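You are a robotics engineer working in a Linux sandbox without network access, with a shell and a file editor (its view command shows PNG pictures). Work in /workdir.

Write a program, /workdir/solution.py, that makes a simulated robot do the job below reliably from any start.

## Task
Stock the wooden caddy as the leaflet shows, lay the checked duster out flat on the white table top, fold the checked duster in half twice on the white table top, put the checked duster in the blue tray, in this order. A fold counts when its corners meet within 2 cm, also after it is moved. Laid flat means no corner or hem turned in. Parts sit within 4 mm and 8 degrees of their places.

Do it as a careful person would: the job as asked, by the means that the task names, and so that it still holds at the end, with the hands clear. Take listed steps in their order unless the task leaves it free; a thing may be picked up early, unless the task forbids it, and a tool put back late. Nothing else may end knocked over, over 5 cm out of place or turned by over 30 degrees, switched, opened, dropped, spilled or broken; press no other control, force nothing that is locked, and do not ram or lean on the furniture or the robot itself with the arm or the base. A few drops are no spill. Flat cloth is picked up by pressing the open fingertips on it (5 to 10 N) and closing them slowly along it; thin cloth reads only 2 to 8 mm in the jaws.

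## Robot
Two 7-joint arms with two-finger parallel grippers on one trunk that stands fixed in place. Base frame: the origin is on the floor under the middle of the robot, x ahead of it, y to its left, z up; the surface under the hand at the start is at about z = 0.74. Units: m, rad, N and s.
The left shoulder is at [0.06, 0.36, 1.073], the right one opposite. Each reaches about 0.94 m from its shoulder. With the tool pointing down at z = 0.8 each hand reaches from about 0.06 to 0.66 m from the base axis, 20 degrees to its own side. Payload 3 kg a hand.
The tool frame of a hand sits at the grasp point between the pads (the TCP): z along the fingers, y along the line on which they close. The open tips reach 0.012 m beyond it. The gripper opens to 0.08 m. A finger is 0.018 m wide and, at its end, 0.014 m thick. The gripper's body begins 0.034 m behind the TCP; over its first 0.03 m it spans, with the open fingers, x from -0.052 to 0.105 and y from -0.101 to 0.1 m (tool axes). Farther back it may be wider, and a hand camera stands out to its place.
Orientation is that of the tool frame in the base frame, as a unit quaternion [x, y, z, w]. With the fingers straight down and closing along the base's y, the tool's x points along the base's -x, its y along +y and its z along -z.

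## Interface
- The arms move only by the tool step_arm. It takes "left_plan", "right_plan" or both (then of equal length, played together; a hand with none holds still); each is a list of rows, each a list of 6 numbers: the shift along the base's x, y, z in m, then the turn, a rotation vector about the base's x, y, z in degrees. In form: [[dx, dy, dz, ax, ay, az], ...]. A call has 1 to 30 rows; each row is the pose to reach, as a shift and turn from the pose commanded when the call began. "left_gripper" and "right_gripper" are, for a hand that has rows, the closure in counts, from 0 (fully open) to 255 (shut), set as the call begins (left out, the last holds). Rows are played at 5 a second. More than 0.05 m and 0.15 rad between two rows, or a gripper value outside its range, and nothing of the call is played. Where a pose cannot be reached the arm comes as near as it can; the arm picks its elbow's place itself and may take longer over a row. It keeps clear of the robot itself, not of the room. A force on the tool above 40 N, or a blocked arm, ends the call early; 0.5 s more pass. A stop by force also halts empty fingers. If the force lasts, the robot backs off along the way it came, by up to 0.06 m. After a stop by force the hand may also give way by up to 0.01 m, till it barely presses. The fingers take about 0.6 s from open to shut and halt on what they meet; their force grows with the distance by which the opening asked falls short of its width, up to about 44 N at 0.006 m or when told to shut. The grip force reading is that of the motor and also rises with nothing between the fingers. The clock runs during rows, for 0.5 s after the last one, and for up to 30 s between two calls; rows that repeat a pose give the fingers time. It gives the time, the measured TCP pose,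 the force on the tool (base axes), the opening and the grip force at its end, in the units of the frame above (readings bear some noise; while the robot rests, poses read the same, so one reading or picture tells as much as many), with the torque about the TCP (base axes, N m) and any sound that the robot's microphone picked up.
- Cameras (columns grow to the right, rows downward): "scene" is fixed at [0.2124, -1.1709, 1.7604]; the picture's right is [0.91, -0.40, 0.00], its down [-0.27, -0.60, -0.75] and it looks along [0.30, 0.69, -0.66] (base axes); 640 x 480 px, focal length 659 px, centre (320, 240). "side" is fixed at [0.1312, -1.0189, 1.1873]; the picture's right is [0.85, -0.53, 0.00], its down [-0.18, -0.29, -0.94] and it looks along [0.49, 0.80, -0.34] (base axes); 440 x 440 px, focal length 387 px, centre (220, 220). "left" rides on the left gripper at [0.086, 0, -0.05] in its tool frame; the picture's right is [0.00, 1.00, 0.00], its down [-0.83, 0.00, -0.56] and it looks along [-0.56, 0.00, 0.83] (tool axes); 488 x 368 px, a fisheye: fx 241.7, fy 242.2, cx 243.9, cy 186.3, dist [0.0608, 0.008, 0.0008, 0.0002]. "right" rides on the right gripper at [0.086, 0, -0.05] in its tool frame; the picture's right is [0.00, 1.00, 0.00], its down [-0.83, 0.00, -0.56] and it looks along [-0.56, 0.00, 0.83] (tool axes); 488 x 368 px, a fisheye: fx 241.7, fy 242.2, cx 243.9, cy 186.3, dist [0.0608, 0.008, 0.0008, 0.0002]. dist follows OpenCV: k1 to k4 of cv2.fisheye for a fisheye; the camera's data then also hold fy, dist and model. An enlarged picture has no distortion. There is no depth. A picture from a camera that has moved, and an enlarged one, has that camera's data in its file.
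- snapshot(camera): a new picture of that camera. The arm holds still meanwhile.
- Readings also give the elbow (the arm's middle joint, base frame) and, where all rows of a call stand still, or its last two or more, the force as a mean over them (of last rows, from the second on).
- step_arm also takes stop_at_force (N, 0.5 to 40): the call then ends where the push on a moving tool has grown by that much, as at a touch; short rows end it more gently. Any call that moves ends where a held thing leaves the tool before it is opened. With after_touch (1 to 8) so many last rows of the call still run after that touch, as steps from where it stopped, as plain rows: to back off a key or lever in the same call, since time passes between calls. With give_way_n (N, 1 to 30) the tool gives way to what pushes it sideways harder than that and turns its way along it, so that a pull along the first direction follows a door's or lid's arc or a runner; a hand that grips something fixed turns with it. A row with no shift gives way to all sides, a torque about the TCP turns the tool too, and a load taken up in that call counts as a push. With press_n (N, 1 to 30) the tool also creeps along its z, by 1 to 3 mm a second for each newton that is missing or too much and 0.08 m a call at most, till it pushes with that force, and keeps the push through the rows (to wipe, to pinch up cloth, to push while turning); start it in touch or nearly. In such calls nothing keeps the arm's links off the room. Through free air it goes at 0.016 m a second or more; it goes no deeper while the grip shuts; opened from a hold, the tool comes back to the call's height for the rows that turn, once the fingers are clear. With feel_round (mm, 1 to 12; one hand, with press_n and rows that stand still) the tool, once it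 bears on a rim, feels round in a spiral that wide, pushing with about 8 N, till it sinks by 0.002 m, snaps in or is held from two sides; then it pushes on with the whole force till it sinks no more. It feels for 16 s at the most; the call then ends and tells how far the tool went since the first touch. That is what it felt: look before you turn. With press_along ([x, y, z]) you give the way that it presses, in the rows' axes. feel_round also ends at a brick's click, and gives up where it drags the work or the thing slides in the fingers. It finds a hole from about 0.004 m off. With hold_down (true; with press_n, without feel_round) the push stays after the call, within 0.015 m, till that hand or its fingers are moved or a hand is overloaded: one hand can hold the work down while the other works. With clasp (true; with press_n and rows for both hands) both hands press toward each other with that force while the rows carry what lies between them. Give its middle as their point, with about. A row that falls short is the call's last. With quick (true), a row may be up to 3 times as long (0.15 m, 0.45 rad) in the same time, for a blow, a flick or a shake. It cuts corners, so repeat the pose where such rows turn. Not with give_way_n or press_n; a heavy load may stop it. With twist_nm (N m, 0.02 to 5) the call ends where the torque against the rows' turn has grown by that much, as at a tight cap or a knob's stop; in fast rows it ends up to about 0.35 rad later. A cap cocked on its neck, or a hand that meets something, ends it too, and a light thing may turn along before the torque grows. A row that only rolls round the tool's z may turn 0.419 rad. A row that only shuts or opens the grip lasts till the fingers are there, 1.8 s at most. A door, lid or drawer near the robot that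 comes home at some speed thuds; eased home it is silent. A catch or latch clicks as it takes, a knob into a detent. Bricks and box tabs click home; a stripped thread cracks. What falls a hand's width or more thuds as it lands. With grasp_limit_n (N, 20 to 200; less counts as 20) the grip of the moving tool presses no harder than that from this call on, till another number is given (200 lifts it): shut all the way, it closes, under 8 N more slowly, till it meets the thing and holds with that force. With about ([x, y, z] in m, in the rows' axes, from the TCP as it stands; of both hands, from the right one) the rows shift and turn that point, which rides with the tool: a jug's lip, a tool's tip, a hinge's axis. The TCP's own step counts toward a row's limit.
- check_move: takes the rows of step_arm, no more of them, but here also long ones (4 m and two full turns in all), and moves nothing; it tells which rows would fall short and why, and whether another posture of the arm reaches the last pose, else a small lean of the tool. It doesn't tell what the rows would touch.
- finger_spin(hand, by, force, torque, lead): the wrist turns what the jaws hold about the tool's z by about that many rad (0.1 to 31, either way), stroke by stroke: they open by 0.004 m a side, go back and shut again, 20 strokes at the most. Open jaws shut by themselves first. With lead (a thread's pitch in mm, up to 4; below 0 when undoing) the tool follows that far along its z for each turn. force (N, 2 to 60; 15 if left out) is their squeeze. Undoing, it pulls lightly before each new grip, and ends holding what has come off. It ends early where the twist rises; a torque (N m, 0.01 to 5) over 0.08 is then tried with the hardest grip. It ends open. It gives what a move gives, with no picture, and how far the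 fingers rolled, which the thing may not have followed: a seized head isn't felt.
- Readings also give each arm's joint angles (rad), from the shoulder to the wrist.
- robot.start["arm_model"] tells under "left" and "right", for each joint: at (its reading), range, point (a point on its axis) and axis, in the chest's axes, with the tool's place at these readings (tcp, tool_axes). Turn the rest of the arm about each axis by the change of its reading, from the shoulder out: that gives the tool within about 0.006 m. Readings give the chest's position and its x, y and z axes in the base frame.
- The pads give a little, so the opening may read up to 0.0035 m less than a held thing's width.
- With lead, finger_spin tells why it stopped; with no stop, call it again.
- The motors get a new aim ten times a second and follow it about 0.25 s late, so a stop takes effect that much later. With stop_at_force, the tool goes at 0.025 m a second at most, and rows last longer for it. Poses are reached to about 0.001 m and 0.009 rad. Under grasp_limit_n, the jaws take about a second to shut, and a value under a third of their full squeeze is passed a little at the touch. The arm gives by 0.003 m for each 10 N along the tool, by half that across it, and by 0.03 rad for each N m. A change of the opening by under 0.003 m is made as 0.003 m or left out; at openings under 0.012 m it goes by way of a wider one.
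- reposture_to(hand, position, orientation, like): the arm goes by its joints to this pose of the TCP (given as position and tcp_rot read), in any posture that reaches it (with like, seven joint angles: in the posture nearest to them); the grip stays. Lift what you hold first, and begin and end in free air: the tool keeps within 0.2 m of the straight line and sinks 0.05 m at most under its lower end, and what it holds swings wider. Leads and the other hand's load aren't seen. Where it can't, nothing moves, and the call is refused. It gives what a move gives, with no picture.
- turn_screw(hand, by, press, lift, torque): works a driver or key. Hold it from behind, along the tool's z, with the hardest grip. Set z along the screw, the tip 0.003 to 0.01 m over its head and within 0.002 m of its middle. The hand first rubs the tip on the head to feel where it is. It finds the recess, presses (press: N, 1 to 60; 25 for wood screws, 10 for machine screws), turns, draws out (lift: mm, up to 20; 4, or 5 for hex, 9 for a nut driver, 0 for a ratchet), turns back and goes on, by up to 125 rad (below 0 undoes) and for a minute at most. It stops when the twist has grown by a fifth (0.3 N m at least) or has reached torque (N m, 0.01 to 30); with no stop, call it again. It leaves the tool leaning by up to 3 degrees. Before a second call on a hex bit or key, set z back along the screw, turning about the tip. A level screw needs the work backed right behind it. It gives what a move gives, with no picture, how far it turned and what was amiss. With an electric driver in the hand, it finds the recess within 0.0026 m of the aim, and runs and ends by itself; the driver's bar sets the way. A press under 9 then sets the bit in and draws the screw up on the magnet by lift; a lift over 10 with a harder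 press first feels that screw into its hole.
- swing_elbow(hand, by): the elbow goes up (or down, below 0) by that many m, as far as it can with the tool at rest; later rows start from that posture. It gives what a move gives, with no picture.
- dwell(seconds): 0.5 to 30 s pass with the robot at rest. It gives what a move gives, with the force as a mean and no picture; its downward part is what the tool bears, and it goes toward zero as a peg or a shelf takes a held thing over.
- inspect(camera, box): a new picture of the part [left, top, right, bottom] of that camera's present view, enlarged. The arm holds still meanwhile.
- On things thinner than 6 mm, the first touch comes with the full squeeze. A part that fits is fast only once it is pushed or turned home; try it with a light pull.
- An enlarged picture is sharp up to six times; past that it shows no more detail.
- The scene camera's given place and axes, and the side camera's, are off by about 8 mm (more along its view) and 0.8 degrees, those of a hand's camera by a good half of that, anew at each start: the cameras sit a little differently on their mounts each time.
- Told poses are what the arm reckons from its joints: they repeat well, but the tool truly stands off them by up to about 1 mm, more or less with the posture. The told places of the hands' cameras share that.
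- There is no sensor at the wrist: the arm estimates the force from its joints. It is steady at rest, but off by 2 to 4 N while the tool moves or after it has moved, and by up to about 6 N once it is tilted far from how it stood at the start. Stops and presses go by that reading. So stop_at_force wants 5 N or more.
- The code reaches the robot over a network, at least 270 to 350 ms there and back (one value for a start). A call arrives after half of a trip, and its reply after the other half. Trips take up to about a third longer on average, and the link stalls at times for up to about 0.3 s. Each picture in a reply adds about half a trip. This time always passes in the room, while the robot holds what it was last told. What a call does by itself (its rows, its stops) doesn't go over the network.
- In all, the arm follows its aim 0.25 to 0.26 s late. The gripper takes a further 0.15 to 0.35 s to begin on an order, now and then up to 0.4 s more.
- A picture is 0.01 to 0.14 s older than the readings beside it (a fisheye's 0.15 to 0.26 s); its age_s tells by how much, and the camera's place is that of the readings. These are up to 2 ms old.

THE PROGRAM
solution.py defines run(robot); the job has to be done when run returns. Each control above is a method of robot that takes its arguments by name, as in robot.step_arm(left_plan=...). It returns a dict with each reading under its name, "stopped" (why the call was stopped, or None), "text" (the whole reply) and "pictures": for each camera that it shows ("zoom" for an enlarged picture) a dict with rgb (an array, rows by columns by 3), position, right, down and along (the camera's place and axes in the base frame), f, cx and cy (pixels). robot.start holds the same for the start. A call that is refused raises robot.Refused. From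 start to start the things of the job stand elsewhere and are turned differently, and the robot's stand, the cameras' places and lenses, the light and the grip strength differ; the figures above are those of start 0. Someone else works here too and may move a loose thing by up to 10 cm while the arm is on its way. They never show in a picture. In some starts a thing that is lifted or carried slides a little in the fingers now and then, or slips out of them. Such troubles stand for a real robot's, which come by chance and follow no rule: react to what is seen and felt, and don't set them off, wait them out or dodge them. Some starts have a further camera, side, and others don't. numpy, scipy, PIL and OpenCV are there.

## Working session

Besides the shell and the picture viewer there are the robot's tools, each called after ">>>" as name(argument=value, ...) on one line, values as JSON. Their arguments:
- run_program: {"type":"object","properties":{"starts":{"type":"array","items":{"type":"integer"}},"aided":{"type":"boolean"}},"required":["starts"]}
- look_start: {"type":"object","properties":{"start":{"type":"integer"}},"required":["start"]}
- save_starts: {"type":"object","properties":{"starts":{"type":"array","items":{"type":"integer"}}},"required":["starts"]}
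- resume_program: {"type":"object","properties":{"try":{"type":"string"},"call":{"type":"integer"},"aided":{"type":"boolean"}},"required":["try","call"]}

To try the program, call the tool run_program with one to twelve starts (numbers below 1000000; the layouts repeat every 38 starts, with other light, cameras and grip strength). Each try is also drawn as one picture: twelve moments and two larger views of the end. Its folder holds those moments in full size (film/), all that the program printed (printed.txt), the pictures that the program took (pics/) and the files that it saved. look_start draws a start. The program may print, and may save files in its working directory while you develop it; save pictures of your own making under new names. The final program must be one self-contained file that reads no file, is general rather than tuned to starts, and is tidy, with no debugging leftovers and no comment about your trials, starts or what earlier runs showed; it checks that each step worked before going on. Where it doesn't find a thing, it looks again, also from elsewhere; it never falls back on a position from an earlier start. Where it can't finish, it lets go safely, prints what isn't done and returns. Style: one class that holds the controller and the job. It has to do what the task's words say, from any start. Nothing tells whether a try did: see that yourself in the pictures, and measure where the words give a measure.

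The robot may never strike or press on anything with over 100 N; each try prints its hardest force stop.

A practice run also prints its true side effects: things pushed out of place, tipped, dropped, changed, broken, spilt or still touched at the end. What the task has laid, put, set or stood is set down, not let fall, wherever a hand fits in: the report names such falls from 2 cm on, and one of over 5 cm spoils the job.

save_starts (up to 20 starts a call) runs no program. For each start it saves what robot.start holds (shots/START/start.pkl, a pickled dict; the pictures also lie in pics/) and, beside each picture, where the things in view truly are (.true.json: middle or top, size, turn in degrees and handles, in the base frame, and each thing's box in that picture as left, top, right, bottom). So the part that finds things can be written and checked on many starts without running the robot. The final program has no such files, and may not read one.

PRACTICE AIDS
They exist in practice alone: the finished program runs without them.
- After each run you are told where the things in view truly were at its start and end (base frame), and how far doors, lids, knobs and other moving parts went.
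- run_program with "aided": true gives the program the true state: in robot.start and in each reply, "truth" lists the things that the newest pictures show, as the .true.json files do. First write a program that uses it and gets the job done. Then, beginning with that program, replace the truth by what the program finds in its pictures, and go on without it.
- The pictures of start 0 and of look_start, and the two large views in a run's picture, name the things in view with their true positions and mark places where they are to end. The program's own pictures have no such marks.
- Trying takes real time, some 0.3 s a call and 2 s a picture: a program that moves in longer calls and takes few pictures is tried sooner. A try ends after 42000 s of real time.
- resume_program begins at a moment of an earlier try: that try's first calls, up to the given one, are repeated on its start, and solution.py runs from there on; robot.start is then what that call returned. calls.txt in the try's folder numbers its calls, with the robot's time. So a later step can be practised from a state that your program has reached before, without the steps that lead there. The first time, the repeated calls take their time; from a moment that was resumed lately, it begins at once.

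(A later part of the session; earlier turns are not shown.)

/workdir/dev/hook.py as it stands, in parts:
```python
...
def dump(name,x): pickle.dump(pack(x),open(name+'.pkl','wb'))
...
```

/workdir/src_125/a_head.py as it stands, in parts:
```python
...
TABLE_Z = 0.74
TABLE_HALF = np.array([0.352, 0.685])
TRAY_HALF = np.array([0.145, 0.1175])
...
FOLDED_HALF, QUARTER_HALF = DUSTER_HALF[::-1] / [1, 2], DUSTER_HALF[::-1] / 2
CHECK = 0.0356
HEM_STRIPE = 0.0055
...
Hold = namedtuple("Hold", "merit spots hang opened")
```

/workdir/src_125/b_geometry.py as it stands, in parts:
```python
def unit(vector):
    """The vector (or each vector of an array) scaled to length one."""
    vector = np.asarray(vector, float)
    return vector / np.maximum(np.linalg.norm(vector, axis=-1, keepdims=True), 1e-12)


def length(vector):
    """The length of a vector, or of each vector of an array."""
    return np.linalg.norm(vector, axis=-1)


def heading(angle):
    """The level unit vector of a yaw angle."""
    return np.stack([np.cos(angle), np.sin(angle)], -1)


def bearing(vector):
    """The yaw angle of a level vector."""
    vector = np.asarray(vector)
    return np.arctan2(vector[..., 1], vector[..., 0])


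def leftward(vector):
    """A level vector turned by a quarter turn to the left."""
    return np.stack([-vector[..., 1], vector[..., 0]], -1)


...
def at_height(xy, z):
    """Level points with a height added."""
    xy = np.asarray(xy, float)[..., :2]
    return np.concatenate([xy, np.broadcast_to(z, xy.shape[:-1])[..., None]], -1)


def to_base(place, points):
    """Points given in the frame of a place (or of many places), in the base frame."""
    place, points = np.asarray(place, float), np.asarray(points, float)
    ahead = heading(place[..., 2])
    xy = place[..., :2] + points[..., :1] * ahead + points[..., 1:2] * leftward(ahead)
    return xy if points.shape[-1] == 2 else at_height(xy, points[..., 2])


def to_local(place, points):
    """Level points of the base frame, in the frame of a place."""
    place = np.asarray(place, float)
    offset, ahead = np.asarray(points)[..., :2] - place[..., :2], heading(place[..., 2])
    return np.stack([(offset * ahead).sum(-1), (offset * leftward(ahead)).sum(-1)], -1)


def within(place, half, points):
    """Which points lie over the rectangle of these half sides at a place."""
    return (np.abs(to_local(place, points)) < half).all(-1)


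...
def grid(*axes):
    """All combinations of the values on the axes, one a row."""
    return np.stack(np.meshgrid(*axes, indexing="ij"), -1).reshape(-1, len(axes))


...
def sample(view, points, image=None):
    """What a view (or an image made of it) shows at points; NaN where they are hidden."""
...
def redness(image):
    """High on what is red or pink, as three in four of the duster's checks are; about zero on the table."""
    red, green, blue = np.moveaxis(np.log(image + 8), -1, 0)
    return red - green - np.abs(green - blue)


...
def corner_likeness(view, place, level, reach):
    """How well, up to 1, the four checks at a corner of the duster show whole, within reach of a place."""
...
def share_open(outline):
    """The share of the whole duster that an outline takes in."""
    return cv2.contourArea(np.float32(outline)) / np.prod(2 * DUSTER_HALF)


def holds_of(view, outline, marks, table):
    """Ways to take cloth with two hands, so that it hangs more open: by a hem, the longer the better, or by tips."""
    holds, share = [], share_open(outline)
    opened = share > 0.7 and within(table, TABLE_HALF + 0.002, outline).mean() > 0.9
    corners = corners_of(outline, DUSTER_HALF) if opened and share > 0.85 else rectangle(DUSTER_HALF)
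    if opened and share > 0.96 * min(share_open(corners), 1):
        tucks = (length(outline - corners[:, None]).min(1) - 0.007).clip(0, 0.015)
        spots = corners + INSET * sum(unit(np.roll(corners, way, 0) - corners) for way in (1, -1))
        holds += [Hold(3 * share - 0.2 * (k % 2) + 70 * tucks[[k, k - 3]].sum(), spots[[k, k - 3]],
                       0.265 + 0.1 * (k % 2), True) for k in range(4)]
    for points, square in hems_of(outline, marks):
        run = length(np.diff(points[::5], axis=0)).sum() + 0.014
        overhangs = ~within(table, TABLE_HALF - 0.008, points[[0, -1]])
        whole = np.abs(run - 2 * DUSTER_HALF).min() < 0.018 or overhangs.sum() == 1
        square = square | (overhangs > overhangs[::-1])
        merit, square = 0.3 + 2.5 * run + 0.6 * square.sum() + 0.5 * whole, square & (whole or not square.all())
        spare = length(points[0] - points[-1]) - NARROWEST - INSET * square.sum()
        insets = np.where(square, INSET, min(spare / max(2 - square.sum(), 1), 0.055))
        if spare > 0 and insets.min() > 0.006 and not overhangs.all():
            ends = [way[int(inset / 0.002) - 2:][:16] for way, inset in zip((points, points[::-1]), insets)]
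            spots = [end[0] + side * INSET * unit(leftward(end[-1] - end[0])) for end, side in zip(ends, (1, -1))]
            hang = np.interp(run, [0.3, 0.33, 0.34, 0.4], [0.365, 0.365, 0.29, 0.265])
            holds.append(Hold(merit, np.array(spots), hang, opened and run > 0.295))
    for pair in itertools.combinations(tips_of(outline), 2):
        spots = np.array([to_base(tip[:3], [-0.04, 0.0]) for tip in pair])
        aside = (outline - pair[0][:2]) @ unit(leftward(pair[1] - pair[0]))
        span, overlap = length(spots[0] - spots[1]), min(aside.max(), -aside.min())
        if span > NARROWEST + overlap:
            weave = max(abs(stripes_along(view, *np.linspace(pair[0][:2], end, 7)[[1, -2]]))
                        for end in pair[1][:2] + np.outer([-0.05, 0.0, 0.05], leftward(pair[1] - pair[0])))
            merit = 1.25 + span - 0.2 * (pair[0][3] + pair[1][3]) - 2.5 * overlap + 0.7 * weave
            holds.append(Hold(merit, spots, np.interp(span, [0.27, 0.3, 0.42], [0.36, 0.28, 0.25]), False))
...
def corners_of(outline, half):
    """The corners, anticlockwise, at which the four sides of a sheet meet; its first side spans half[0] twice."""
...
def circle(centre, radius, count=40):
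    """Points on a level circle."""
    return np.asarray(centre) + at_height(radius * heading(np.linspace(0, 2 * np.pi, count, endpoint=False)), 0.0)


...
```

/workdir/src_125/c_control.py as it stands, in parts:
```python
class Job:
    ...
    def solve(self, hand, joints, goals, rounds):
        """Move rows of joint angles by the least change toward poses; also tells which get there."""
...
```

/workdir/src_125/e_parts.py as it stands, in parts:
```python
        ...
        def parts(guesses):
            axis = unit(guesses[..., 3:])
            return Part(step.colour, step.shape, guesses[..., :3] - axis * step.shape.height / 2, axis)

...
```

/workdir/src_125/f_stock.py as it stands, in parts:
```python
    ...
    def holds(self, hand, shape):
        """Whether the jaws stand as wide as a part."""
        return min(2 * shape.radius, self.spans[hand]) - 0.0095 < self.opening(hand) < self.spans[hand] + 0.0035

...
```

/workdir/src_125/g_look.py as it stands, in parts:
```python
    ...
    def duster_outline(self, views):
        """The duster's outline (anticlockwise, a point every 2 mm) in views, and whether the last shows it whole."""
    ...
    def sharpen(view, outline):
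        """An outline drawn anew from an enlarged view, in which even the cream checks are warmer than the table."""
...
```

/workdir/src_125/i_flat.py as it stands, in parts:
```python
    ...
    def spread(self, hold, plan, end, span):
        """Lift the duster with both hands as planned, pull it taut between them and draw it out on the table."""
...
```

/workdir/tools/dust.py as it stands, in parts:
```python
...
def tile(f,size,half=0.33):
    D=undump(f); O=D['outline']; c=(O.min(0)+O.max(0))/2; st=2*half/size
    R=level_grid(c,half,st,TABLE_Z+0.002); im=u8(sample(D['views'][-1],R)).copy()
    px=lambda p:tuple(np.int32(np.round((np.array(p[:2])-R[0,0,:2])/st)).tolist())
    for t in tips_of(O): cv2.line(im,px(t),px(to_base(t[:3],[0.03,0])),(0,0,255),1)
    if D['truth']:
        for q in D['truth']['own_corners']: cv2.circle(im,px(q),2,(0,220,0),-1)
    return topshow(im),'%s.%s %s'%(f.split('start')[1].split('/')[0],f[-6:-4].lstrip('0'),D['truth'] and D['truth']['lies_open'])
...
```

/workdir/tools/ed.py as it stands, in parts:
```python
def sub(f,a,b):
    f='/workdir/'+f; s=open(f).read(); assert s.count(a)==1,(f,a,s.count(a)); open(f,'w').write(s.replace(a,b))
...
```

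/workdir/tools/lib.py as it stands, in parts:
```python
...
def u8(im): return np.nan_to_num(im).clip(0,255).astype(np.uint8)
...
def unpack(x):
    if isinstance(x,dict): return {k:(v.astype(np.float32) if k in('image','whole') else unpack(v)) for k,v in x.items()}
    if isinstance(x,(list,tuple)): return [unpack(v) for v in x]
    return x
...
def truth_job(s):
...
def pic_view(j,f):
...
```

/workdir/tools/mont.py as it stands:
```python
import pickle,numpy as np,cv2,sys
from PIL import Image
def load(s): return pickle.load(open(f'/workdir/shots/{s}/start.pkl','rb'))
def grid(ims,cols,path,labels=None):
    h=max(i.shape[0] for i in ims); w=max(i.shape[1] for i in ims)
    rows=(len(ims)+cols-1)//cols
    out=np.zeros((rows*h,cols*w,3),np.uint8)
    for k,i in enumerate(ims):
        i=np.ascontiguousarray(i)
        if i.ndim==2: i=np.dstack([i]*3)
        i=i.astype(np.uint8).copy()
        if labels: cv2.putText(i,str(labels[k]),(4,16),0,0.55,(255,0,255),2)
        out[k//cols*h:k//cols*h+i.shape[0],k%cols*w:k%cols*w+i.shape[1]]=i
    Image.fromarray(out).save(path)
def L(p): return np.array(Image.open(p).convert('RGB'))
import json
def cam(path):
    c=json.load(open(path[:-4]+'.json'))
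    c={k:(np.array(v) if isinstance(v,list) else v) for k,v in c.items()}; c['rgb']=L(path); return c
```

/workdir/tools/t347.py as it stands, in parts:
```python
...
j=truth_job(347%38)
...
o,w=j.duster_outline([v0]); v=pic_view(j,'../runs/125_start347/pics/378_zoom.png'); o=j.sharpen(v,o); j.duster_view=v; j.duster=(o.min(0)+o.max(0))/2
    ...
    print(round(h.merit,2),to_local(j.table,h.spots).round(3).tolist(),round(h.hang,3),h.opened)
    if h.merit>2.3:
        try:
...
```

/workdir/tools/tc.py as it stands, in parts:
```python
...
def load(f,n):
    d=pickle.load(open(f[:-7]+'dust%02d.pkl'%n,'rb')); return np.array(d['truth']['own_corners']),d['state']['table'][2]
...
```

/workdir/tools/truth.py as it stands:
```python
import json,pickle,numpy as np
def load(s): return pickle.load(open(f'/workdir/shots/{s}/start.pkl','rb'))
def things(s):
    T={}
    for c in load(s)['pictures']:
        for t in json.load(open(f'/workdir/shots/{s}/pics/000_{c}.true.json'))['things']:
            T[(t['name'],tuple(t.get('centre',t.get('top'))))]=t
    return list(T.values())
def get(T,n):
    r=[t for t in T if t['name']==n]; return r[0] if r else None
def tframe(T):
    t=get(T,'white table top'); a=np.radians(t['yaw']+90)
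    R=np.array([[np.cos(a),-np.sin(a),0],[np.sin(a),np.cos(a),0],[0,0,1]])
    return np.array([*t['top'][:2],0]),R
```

View /workdir/view/a.png

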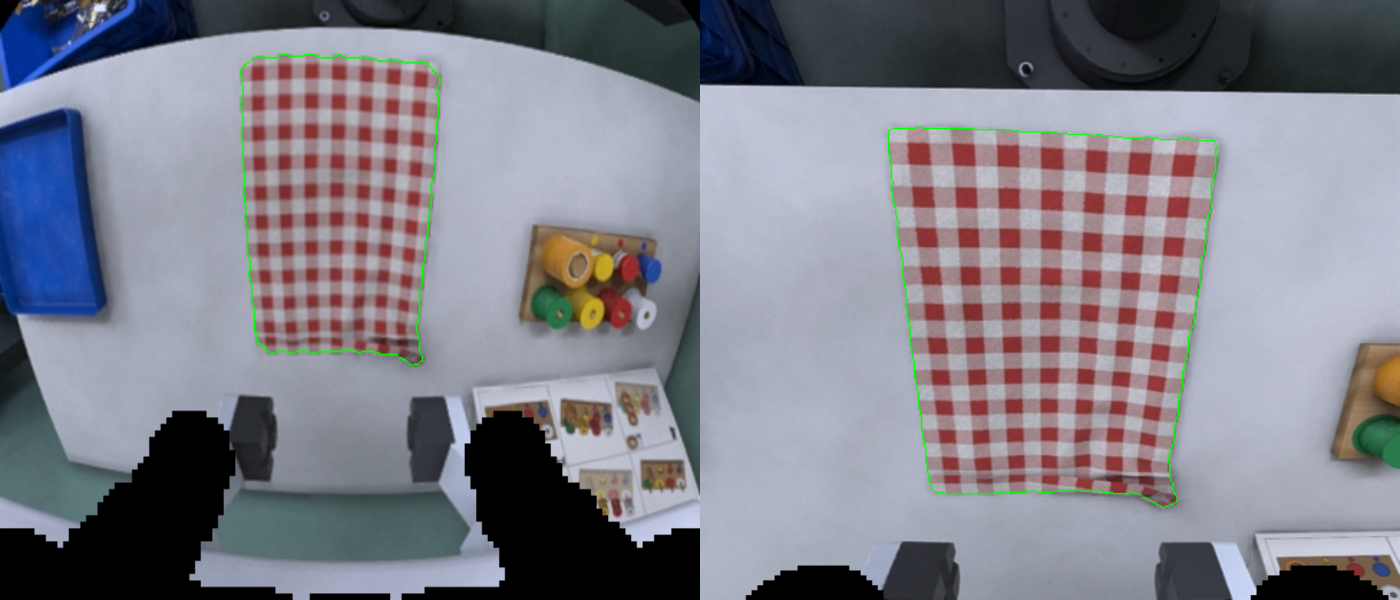

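```bash
cd /workdir/tools && cat > outs.py <<'EOF'
from lib import *
import re,os
R=[]
for r in sorted(glob.glob('../runs/11[2-9]_start*')+glob.glob('../runs/12[0134]_start*')):
    if not os.path.exists(r+'/log.txt'): continue
    t=open(r+'/log.txt').read(); parts=re.split(r'\n  DUSTER (\d+) ',t)
    for k,b in zip(parts[1::2],parts[2::2]):
        m=re.search(r'act W([\d.]+) \[(.*?)\]',b); w=re.search(r'taut ([\d.]+)',b)
        if not m or not w or 'Trouble in lay' in b: continue
        k=int(k); e=np.array(m.group(2).split(),float)
        try: A=pickle.load(open(r+'/dust%02d.pkl'%k,'rb')); B=pickle.load(open(r+'/dust%02d.pkl'%(k+1),'rb'))
        except Exception: continue
        T=np.array(A['state']['table'])
        if to_local(T,e)[0]+TABLE_HALF[0]>0: continue
        g=re.search(r'step  l n\d+ p(\[.*?\]).* r n\d+ p(\[.*?\])',b[m.end():]); l,q=np.array(eval(g.group(1)))[:2],np.array(eval(g.group(2)))[:2]
        n=unit(leftward(l-q)); ext=np.ptp(A['outline']@n); wid=float(w.group(1)); full=0.314 if wid>0.3 else 0.414
        o=to_local(T,B['outline'])+[TABLE_HALF[0],0]; o[:,0]=o[:,0].clip(0)
        D=np.array(B['truth']['own_corners']); drop=np.sort(TABLE_Z-D[:,2])[2:]
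        R.append((share_open(o),r[8:],k,round(share_open(A['outline']),2),'miss %3.0f'%(1000*(full-ext)),'grip %.2f wid %.2f'%(length(l-q),wid),'on %.2f'%share_open(o),'depth %.3f'%o[:,0].max(),'drop',drop.round(3),drop.mean()/full))
print(len(R))
for x in sorted(R,key=lambda x:-x[-1])[:22]: print(*x[1:-1],round(x[-1],2))
print(np.percentile([x[-1] for x in R],[5,25,50,75,95]))
print([ (x[3],x[4],round(x[-1],2)) for x in R if x[3]<0.79])
EOF
timeout 400 python3 outs.py; sed -i 's/if h.merit>2.3/if h.merit>1.8/' t347.py; timeout 100 python3 t347.py | cut -c1-330 | head -20; cat ck2.py | head -30
```

```text
176
112_start271 5 0.81 miss  34 grip 0.31 wid 0.31 on 0.61 depth 0.200 drop [0.11  0.127] 0.38
120_start290 7 0.93 miss  -5 grip 0.35 wid 0.35 on 0.70 depth 0.225 drop [0.093 0.094] 0.3
121_start297 5 1.0 miss  -5 grip 0.36 wid 0.36 on 0.71 depth 0.236 drop [0.077 0.108] 0.29
123_start327 7 1.0 miss  -6 grip 0.36 wid 0.35 on 0.70 depth 0.237 drop [0.068 0.115] 0.29
123_start328 12 1.0 miss -10 grip 0.36 wid 0.35 on 0.69 depth 0.231 drop [0.07  0.109] 0.29
123_start328 28 0.99 miss  -5 grip 0.36 wid 0.35 on 0.69 depth 0.238 drop [0.073 0.106] 0.29
124_start340 5 0.84 miss  29 grip 0.33 wid 0.33 on 0.60 depth 0.206 drop [0.069 0.11 ] 0.29
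123_start328 32 1.0 miss  -5 grip 0.36 wid 0.35 on 0.72 depth 0.240 drop [0.073 0.097] 0.27
124_start335 39 0.89 miss  25 grip 0.35 wid 0.35 on 0.73 depth 0.238 drop [0.075 0.093] 0.27
120_start283 14 0.95 miss  10 grip 0.36 wid 0.35 on 0.72 depth 0.230 drop [0.077 0.09 ] 0.27
121_start305 12 0.92 miss -11 grip 0.33 wid 0.33 on 0.67 depth 0.240 drop [0.074 0.089] 0.26
123_start328 10 1.0 miss  -7 grip 0.36 wid 0.35 on 0.73 depth 0.237 drop [0.065 0.095] 0.25
120_start284 27 0.94 miss -13 grip 0.32 wid 0.35 on 0.74 depth 0.237 drop [0.075 0.083] 0.25
123_start322 5 0.93 miss  -8 grip 0.32 wid 0.32 on 0.76 depth 0.244 drop [0.077 0.078] 0.25
112_start274 23 0.72 miss  22 grip 0.28 wid 0.32 on 0.65 depth 0.237 drop [0.075 0.077] 0.24
121_start305 16 1.01 miss  -7 grip 0.36 wid 0.35 on 0.76 depth 0.242 drop [0.075 0.077] 0.24
124_start334 6 0.86 miss  17 grip 0.35 wid 0.34 on 0.75 depth 0.238 drop [0.074 0.078] 0.24
112_start271 8 1.01 miss  -5 grip 0.36 wid 0.35 on 0.76 depth 0.242 drop [0.075 0.076] 0.24
112_start266 6 0.94 miss  -7 grip 0.33 wid 0.34 on 0.73 depth 0.253 drop [0.056 0.094] 0.24
112_start191 6 0.75 miss  -2 grip 0.27 wid 0.34 on 0.76 depth 0.245 drop [0.073 0.076] 0.24
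123_start323 7 1.01 miss  -6 grip 0.36 wid 0.35 on 0.76 depth 0.240 drop [0.073 0.076] 0.24
123_start323 5 1.0 miss  -6 grip 0.36 wid 0.35 on 0.74 depth 0.240 drop [0.073 0.074] 0.23
[0.0955 0.1425 0.1879 0.2102 0.2663]
[(np.float64(0.75), 'miss  -2', np.float64(0.24)), (np.float64(0.71), 'miss 103', np.float64(0.19)), (np.float64(0.76), 'miss  24', np.float64(0.19)), (np.float64(0.74), 'miss 122', np.float64(0.15)), (np.float64(0.76), 'miss  89', np.float64(0.1)), (np.float64(0.74), 'miss 138', np.float64(0.15)), (np.float64(0.72), 'miss  22', np.float64(0.24)), (np.float64(0.76), 'miss 136', np.float64(0.09)), (np.float64(0.77), 'miss  68', np.float64(0.13)), (np.float64(0.76), 'miss 126', np.float64(0.15)), (np.float64(0.72), 'miss 159', np.float64(0.17)), (np.float64(0.76), 'miss  23', np.float64(0.15)), (np.float64(0.73), 'miss  37', np.float64(0.2)), (np.float64(0.77), 'miss  22', np.float64(0.21)), (np.float64(0.75), 'miss  12', np.float64(0.19)), (np.float64(0.73), 'miss 140', np.float64(0.22)), (np.float64(0.77), 'miss 123', np.float64(0.12)), (np.float64(0.75), 'miss  38', np.float64(0.19)), (np.float64(0.73), 'miss 104', np.float64(0.15)), (np.float64(0.73), 'miss  13', np.float64(0.19)), (np.float64(0.75), 'miss  40', np.float64(0.15)), (np.float64(0.78), 'miss  21', np.float64(0.21)), (np.float64(0.77), 'miss  32', np.float64(0.19)), (np.float64(0.78), 'miss 139', np.float64(0.17)), (np.float64(0.75), 'miss 121', np.float64(0.13)), (np.float64(0.71), 'miss  15', np.float64(0.18)), (np.float64(0.75), 'miss 136', np.float64(0.15)), (np.float64(0.72), 'miss  93', np.float64(0.12)), (np.float64(0.78), 'miss 132', np.float64(0.15)), (np.float64(0.75), 'miss  77', np.float64(0.18)), (np.float64(0.71), 'miss   8', np.float64(0.21))]
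[ 0.704  -0.002   0.1222] [0.595  0.379  0.1396]
[[ 0.0698  0.0987]
 [-0.319   0.0968]
 [-0.3275 -0.1663]
 [ 0.052  -0.1641]] 0.7377945079226572
1.85 [[-0.296, -0.133], [-0.002, -0.132]] 0.273 True
  lay 0.94 left right [ 0.347  -0.1063 -3.0194] out inf 0.5
   -> 1.78
      left [[0.06, -0.13, 0.02], [0.06, -0.13, 0.11], [0.15, 0.0, 0.24], [0.27, 0.06, 0.3], [0.32, 0.09, 0.3], [0.19, 0.09, 0.25], [0.12, 0.09, 0.12], [0.05, 0.09, 0.06], [-0.01, 0.09, 0.05], [-0.02, 0.09, 0.03], [-0.02, 0.09, 0.11]]
      right [[0.35, -0.13, 0.02], [0.35, -0.13, 0.11], [0.32, -0.23, 0.24], [0.27, -0.24, 0.3], [0.32, -0.21, 0.3], [0.19, -0.21, 0.25], [0.12, -0.21, 0.12], [0.05, -0.21, 0.06], [-0.01, -0.21, 0.05], [-0.01, -0.21, 0.03], [-0.01, -0.21, 0.11]]
1.88 [[0.013, 0.055], [-0.289, 0.065]] 0.268 True
  lay 0.57 left right [ 0.347  -0.1063  3.2638] out inf 0.1
   -> 1.84
      left [[0.36, 0.06, 0.02], [0.36, 0.06, 0.11], [0.33, 0.15, 0.23], [0.27, 0.14, 0.3], [0.31, 0.09, 0.3], [0.19, 0.09, 0.25], [0.12, 0.09, 0.12], [0.05, 0.09, 0.06], [-0.01, 0.09, 0.05], [-0.01, 0.09, 0.03], [-0.01, 0.09, 0.11]]
      right [[0.06, 0.07, 0.02], [0.06, 0.07, 0.11], [0.15, -0.09, 0.23], [0.27, -0.16, 0.3], [0.31, -0.21, 0.3], [0.19, -0.21, 0.25], [0.12, -0.21, 0.12], [0.04, -0.21, 0.06], [-0.01, -0.21, 0.05], [-0.02, -0.21, 0.03], [-0.02, -0.21, 0.11]]
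2.16 [[-0.288, 0.051], [-0.294, -0.119]] 0.365 False
  lay 0.87 left right [ 0.7565 -0.0359  0.1222] in inf 0.9
   -> 2.09
      left [[0.06, 0.05, 0.02], [0.06, 0.05, 0.11], [0.03, 0.05, 0.3], [-0.01, 0.05, 0.39], [-0.05, 0.05, 0.39], [-0.05, 0.05, 0.07], [0.0, 0.05, 0.05], [0.35, 0.05, 0.05], [0.4, 0.05, 0.05], [0.4, 0.05, 0.03], [0.4, 0.05, 0.11]]
      right [[0.06, -0.12, 0.02], [0.06, -0.12, 0.11], [0.03, -0.12, 0.3], [-0.01, -0.12, 0.39], [-0.05, -0.13, 0.39], [-0.05, -0.13, 0.08], [0.0, -0.13, 0.05], [0.35, -0.13, 0.05], [0.39, -0.13, 0.05], [0.4, -0.13, 0.03], [0.4, -0.13, 0.11]]
from lib import *
C=pickle.load(open('/tmp/checks.pkl','rb')); out=[]
for r,n,ready,d in C:
    d=unpack(d); view=d['views'][-1]; t=d['state']['table']; c=corners_of(d['outline'],QUARTER_HALF); facing=t[2]+np.pi*ready
    c=np.roll(c,2*((c[0]-c[1])@heading(facing)<0),0)
    D=np.array(d['truth']['own_corners']); sp=length(D[:,None]-D).max()*1000
    if sp>100: continue
    u,v=unit(c[1]-c[0]),unit(c[3]-c[0]); z=TABLE_Z+0.005+0.004*ready
    U,V=np.meshgrid(np.arange(-20,180,0.5)/1000,np.arange(-20,230,0.5)/1000,indexing='ij')
    im=sample(view,at_height(c[0]+U[...,None]*u+V[...,None]*v,z))
    loc=np.linalg.solve(np.c_[u,v],(D[:,:2]-c[0]).T).T*1000
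    out.append(dict(r=r,n=n,ready=ready,sp=sp,im=im,loc=loc,z=(D[:,2]-TABLE_Z)*1000,view=view,c=c,outline=d['outline']))
pickle.dump(out,open('/tmp/checks2.pkl','wb'))
```

```bash
cd /workdir/tools && python3 - <<'EOF'
s=open('outs.py').read()
s=s.replace("        R.append((share","        if full<0.35 and full-ext>0.018: print(r[8:],k,'miss %.0f drop %.2f across %.2f'%(1000*(full-ext),drop.mean()/full,abs(n@heading(T[2]))),'depth %.2f'%(to_local(T,(l+q)/2)[0]+TABLE_HALF[0]),'share %.2f'%share_open(A['outline']),'merit',m.group(1))\n        R.append((share").split('print(len(R))')[0]
exec(s)
EOF
cat > ck7.py <<'EOF'
from lib import *
import re,os
out=[]
for r in sorted(glob.glob('../runs/1[01][0-9]_start*')+glob.glob('../runs/12[0134]_start*')):
    if not os.path.exists(r+'/log.txt'): continue
    t=open(r+'/log.txt').read(); parts=re.split(r'\n  DUSTER (\d+) ',t)
    for k,b in zip(parts[1::2],parts[2::2]):
        try: sh=float(b.split('\n')[0].split()[-1])
        except ValueError: continue
        if not 0.23<sh<0.31: continue
        try: d=pickle.load(open(r+'/dust%02d.pkl'%int(k),'rb'))
        except Exception: continue
        D=np.array(d['truth']['own_corners']); sp=length(D[:,None]-D).max()*1000
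        if sp>60 or not d['views'] or d['views'][-1]['dist'] is not None: continue
        ready=bool(within(np.array(d['state']['tray']),TRAY_HALF,d['outline'].mean(0)))
        if not ready and 'weave' not in b: continue
        d=unpack(d); c=corners_of(d['outline'],QUARTER_HALF); i=length(c-D[:,:2].mean(0)).argmin()
        if i%2: continue
        c=np.roll(c,-i,0); u,v=unit(c[1]-c[0]),unit(c[3]-c[0]); loc=np.linalg.solve(np.c_[u,v],(D[:,:2]-c[0]).T).T*1000
        w=d['views'][-1]; w['image']=w['image'].astype(np.float16)
        out.append(dict(r=r[8:],n=int(k),ready=ready,final='weave' in b,sp=sp,loc=loc,z=(D[:,2]-TABLE_Z)*1000,view=w,c=c,outline=d['outline']))
print(len(out),sum(o['ready'] for o in out),sum(o['ready'] and o['sp']>20 for o in out))
pickle.dump(out,open('/tmp/checks3.pkl','wb'))
EOF
timeout 500 python3 ck7.py
```

```text
112_start269 9 miss 24 drop 0.19 across 0.99 depth 0.14 share 0.76 merit 2.1
112_start271 5 miss 34 drop 0.38 across 0.04 depth 0.22 share 0.81 merit 2.3
112_start274 4 miss 20 drop 0.18 across 1.00 depth 0.07 share 0.90 merit 3.1
112_start274 23 miss 22 drop 0.24 across 1.00 depth 0.13 share 0.72 merit 1.7
118_start252 12 miss 22 drop 0.20 across 1.00 depth 0.20 share 0.88 merit 3.4
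118_start267 5 miss 20 drop 0.23 across 1.00 depth 0.15 share 0.90 merit 3.0
118_start274 7 miss 19 drop 0.19 across 1.00 depth 0.10 share 0.89 merit 3.1
118_start278 4 miss 22 drop 0.22 across 1.00 depth 0.16 share 0.90 merit 3.0
118_start279 4 miss 20 drop 0.18 across 1.00 depth 0.07 share 0.88 merit 3.1
118_start281 7 miss 22 drop 0.20 across 1.00 depth 0.10 share 0.86 merit 3.0
120_start277 6 miss 37 drop 0.20 across 0.99 depth 0.14 share 0.73 merit 3.1
120_start284 5 miss 22 drop 0.21 across 1.00 depth 0.21 share 0.77 merit 3.0
120_start287 11 miss 21 drop 0.20 across 1.00 depth 0.15 share 0.89 merit 3.2
120_start291 4 miss 23 drop 0.20 across 1.00 depth 0.18 share 0.81 merit 3.0
120_start292 3 miss 38 drop 0.19 across 1.00 depth 0.14 share 0.75 merit 3.1
120_start293 32 miss 23 drop 0.19 across 1.00 depth 0.09 share 0.90 merit 3.0
121_start294 4 miss 21 drop 0.20 across 1.00 depth 0.09 share 0.89 merit 3.0
121_start296 4 miss 22 drop 0.22 across 1.00 depth 0.17 share 0.90 merit 3.0
121_start296 29 miss 18 drop 0.22 across 1.00 depth 0.15 share 0.83 merit 3.2
121_start297 3 miss 46 drop 0.22 across 1.00 depth 0.26 share 0.79 merit 3.0
121_start298 3 miss 22 drop 0.20 across 1.00 depth 0.08 share 0.84 merit 3.1
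121_start300 36 miss 23 drop 0.20 across 1.00 depth 0.09 share 0.83 merit 3.0
121_start304 6 miss 21 drop 0.20 across 1.00 depth 0.10 share 0.90 merit 3.1
123_start318 4 miss 29 drop 0.23 across 1.00 depth 0.17 share 0.85 merit 2.5
123_start320 3 miss 21 drop 0.21 across 1.00 depth 0.18 share 0.78 merit 3.0
123_start323 3 miss 32 drop 0.19 across 1.00 depth 0.16 share 0.77 merit 3.1
124_start330 5 miss 21 drop 0.19 across 1.00 depth 0.09 share 0.87 merit 3.1
124_start332 4 miss 25 drop 0.21 across 1.00 depth 0.08 share 0.90 merit 3.1
124_start335 39 miss 25 drop 0.27 across 1.00 depth 0.20 share 0.89 merit 3.0
124_start336 3 miss 24 drop 0.20 across 1.00 depth 0.08 share 0.83 merit 3.1
124_start337 7 miss 23 drop 0.19 across 1.00 depth 0.08 share 0.89 merit 3.1
124_start340 5 miss 29 drop 0.29 across 0.02 depth 0.23 share 0.84 merit 2.3
225 133 23
```

```bash
cd /workdir && python3 - <<'EOF'
exec(open('tools/ed.py').read())
f='src/b_geometry.py'
sub(f,'''    """Ways to take cloth with two hands, so that it hangs more open: by a hem, the longer the better, or by tips."""
''','''    """Ways to take cloth with two hands, so that it hangs more open: by a hem, the longer the better, or by tips.

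    A sheet that lies too narrow may hide a strip under a side, so it does not count as open when taken there.
    """
''')
sub(f,'''            holds.append(Hold(merit, np.array(spots), hang, opened and run > 0.295))
''','''            across = unit(leftward(points[0] - points[-1]))
            hides = np.ptp(outline @ across) < 0.295 and abs(across @ heading(table[2])) < 0.75
            holds.append(Hold(merit, np.array(spots), hang, opened and run > 0.295 and not hides))
''')
EOF
cd tools; timeout 100 python3 t347.py | cut -c1-130 | grep -v -E "^ +(left|right)" | head -14
cat > ck8.py <<'EOF'
from lib import *
O=pickle.load(open('/tmp/checks3.pkl','rb'))
ends={341:[[0.618, -0.663, 0.754], [0.605, -0.655, 0.745], [0.605, -0.661, 0.753], [0.609, -0.663, 0.753]],342:[[0.525, -0.559, 0.749], [0.528, -0.557, 0.753], [0.534, -0.585, 0.747], [0.526, -0.58, 0.748]],349:[[0.461, -0.56, 0.755], [0.456, -0.581, 0.751], [0.454, -0.579, 0.75], [0.458, -0.575, 0.758]],344:[[0.708, -0.396, 0.745], [0.718, -0.398, 0.752], [0.722, -0.4, 0.752], [0.718, -0.398, 0.745]]}
for s,D in ends.items():
    D=np.array(D); j=truth_job(s%38); j.gains={}
    fs=sorted(glob.glob('../runs/125_start%d/pics/*.png'%s),key=lambda f:int(f.split('/')[-1].split('_')[0]))
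    pic_view(j,[f for f in fs if 'right' in f][0]); k=max(i for i,f in enumerate(fs) if 'zoom' in f)
    v0=pic_view(j,fs[k-1]); j.gains['zoom']=j.gains[v0['camera']]; o,w=j.duster_outline([v0]); v=pic_view(j,fs[k]); o=j.sharpen(v,o); del v['whole']
    c=corners_of(o,QUARTER_HALF); c=np.roll(c,2*((c[0]-c[1])@heading(j.table[2]+np.pi)<0),0)
    O.append(dict(r='125_start%d'%s,n=0,ready=True,final=True,sp=1000*spread(D),loc=np.zeros((4,2)),z=(D[:,2]-TABLE_Z)*1000,view=v,c=c,outline=o))
for o in O:
    o['view']['image']=o['view']['image'].astype(np.float32); c=o['c']
    o['ex']=(length(c-np.roll(c,-1,0))-np.tile(2*QUARTER_HALF,2))*1000
    o['like']=corner_likeness(o['view'],[*c[0],bearing(c[1]-c[0])],TABLE_Z+0.005+0.004*o['ready'],0.0135)
    o['view']['image']=o['view']['image'].astype(np.float16)
pickle.dump(O,open('/tmp/checks4.pkl','wb'))
for o in sorted(O,key=lambda o:o['sp']):
    ok=o['like']>0.88 and np.abs(o['ex']-3).max()<9.5
    if o['ready'] and o['final'] and (o['sp']>15.5 or not ok) or o['ready'] and ok and o['sp']>20: print(o['r'],o['n'],'sp %.0f'%o['sp'],'du dv',np.ptp(o['loc'],axis=0).round(),'ex',o['ex'].round(),'like %.3f'%o['like'],'OK'*int(ok))
EOF
timeout 500 python3 ck8.py
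```

```text
[ 0.704  -0.002   0.1222] [0.595  0.379  0.1396]
[[ 0.0698  0.0987]
 [-0.319   0.0968]
 [-0.3275 -0.1663]
 [ 0.052  -0.1641]] 0.7377945079226572
1.85 [[-0.296, -0.133], [-0.002, -0.132]] 0.273 False
  lay 0.86 left right [ 0.6724 -0.026   0.1222] in inf 0.6
   -> 1.78
1.88 [[0.013, 0.055], [-0.289, 0.065]] 0.268 False
  lay 0.48 left right [ 0.6679 -0.0266  0.1222] in inf 0.1
   -> 1.84
2.16 [[-0.288, 0.051], [-0.294, -0.119]] 0.365 False
  lay 0.87 left right [ 0.7565 -0.0359  0.1222] in inf 0.9
   -> 2.09
124_start329 25 sp 16 du dv [8. 3.] ex [7. 7. 5. 0.] like 0.891 OK
124_start336 21 sp 16 du dv [14.  8.] ex [ 4.  5. -2.  3.] like 0.915 OK
120_start288 18 sp 16 du dv [9. 8.] ex [ 7.  6. -1.  1.] like 0.916 OK
125_start344 0 sp 16 du dv [0. 0.] ex [10. 11.  2.  5.] like 0.924 OK
107_start255 21 sp 16 du dv [14.  9.] ex [1. 4. 0. 2.] like 0.922 OK
107_start232 21 sp 17 du dv [11. 12.] ex [7. 8. 5. 2.] like 0.911 OK
118_start267 20 sp 17 du dv [10.  1.] ex [-1.  7. -1. -0.] like 0.900 OK
121_start302 40 sp 17 du dv [17.  5.] ex [ 5.  6. -1.  0.] like 0.895 OK
121_start303 27 sp 18 du dv [ 9. 14.] ex [ 7.  7. -1.  5.] like 0.908 OK
125_start341 0 sp 18 du dv [0. 0.] ex [-3.  3. -1.  6.] like 0.880 
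101_start226 44 sp 18 du dv [15.  9.] ex [11.  4. -2.  5.] like 0.804 
118_start270 21 sp 19 du dv [18. 13.] ex [ 7.  8.  8. -5.] like 0.833 
112_start273 25 sp 19 du dv [12. 15.] ex [ 9.  8. -3.  8.] like 0.868 
118_start252 31 sp 19 du dv [17. 11.] ex [-1.  8.  7. -0.] like 0.874 
124_start333 23 sp 20 du dv [17.  2.] ex [ 2.  5. -1.  0.] like 0.880 OK
120_start285 19 sp 20 du dv [15. 14.] ex [3. 6. 4. 9.] like 0.900 OK
114_start268 38 sp 20 du dv [18.  9.] ex [10.  6. -1.  1.] like 0.873 
118_start267 19 sp 20 du dv [11.  2.] ex [-3.  7. -1. -1.] like 0.889 OK
114_start268 37 sp 21 du dv [19.  9.] ex [10.  6. -2.  1.] like 0.882 OK
120_start285 18 sp 21 du dv [16. 14.] ex [3. 6. 3. 8.] like 0.901 OK
125_start349 0 sp 22 du dv [0. 0.] ex [-3.  8.  2. -0.] like 0.909 OK
112_start268 20 sp 22 du dv [17. 16.] ex [ 5.  8. -5.  7.] like 0.732 
112_start270 35 sp 27 du dv [13. 20.] ex [-1.  2.  1.  2.] like 0.893 OK
125_start342 0 sp 29 du dv [0. 0.] ex [ 6. 14.  2. 12.] like 0.901 
107_start249 53 sp 31 du dv [18. 27.] ex [8. 5. 3. 8.] like 0.905 OK
121_start305 34 sp 31 du dv [30. 15.] ex [5. 5. 1. 9.] like 0.585 
```

```bash
cd /workdir/tools && cat > ck9.py <<'EOF'
from lib import *
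O=pickle.load(open('/tmp/checks4.pkl','rb')); ims=[];lab=[]
def fit(view,place,level,reach,size=0.031):
    offsets = grid(*[np.arange(-0.002, reach, 0.001)] * 2, np.arange(-2, 3) * 0.06 + place[2])
    places = to_base(place, offsets[length(offsets[:, :2].clip(0)) < reach])
    patch = grid(*[np.arange(0.002, size, 0.002)] * 2)
    points = at_height(to_base(places[:, None], patch), level)
    tones = np.nan_to_num(sample(view, points, redness(view["image"]).clip(-0.05)))
    stripes = np.clip(3 * np.cos(2 * np.pi * (patch - [HEM_STRIPE, 0.004]) / CHECK), -1, 1)
    stripes = (stripes - stripes.mean(0)) / stripes.std(0) / len(patch)
    s=(np.abs(tones @ stripes).sum(1) / (np.sqrt(2) * tones.std(1) + 1e-6)); return s.max(),places[s.argmax()]
if __name__=='__main__':
  for o in sorted(O,key=lambda o:-o['sp']):
    ok=o['like']>0.87 and np.abs(o['ex']-3).max()<11.5
    if o['ready'] and o['final'] and ok and o['sp']>15.5:
        v=o['view']; v['image']=v['image'].astype(np.float32); c=o['c']; P=[*c[0],bearing(c[1]-c[0])]; z=TABLE_Z+0.009
        U,V=np.meshgrid(np.arange(-20,70,0.25)/1000,np.arange(-20,70,0.25)/1000,indexing='ij')
        im=u8(sample(v,at_height(to_base(P,np.dstack([U,V])),z))).copy()
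        px=lambda p:tuple(np.int32((to_local(P,p)[::-1]*1000+20)*4).tolist())
        cv2.circle(im,px(c[0]),4,(255,255,0),1); cv2.circle(im,px(fit(v,P,z,0.0145)[1][:2]),4,(0,255,0),-1)
        for l in o['loc']: cv2.circle(im,tuple(np.int32((l[::-1]+20)*4).tolist()),2,(0,0,0),-1)
        ims.append(im); lab.append('%s %.0f'%(o['r'][:3]+o['r'][-4:],o['sp']))
  montage(ims[:20],5,'../view/a.png',lab)
EOF
timeout 500 python3 ck9.py
```

```text
(no output)
```

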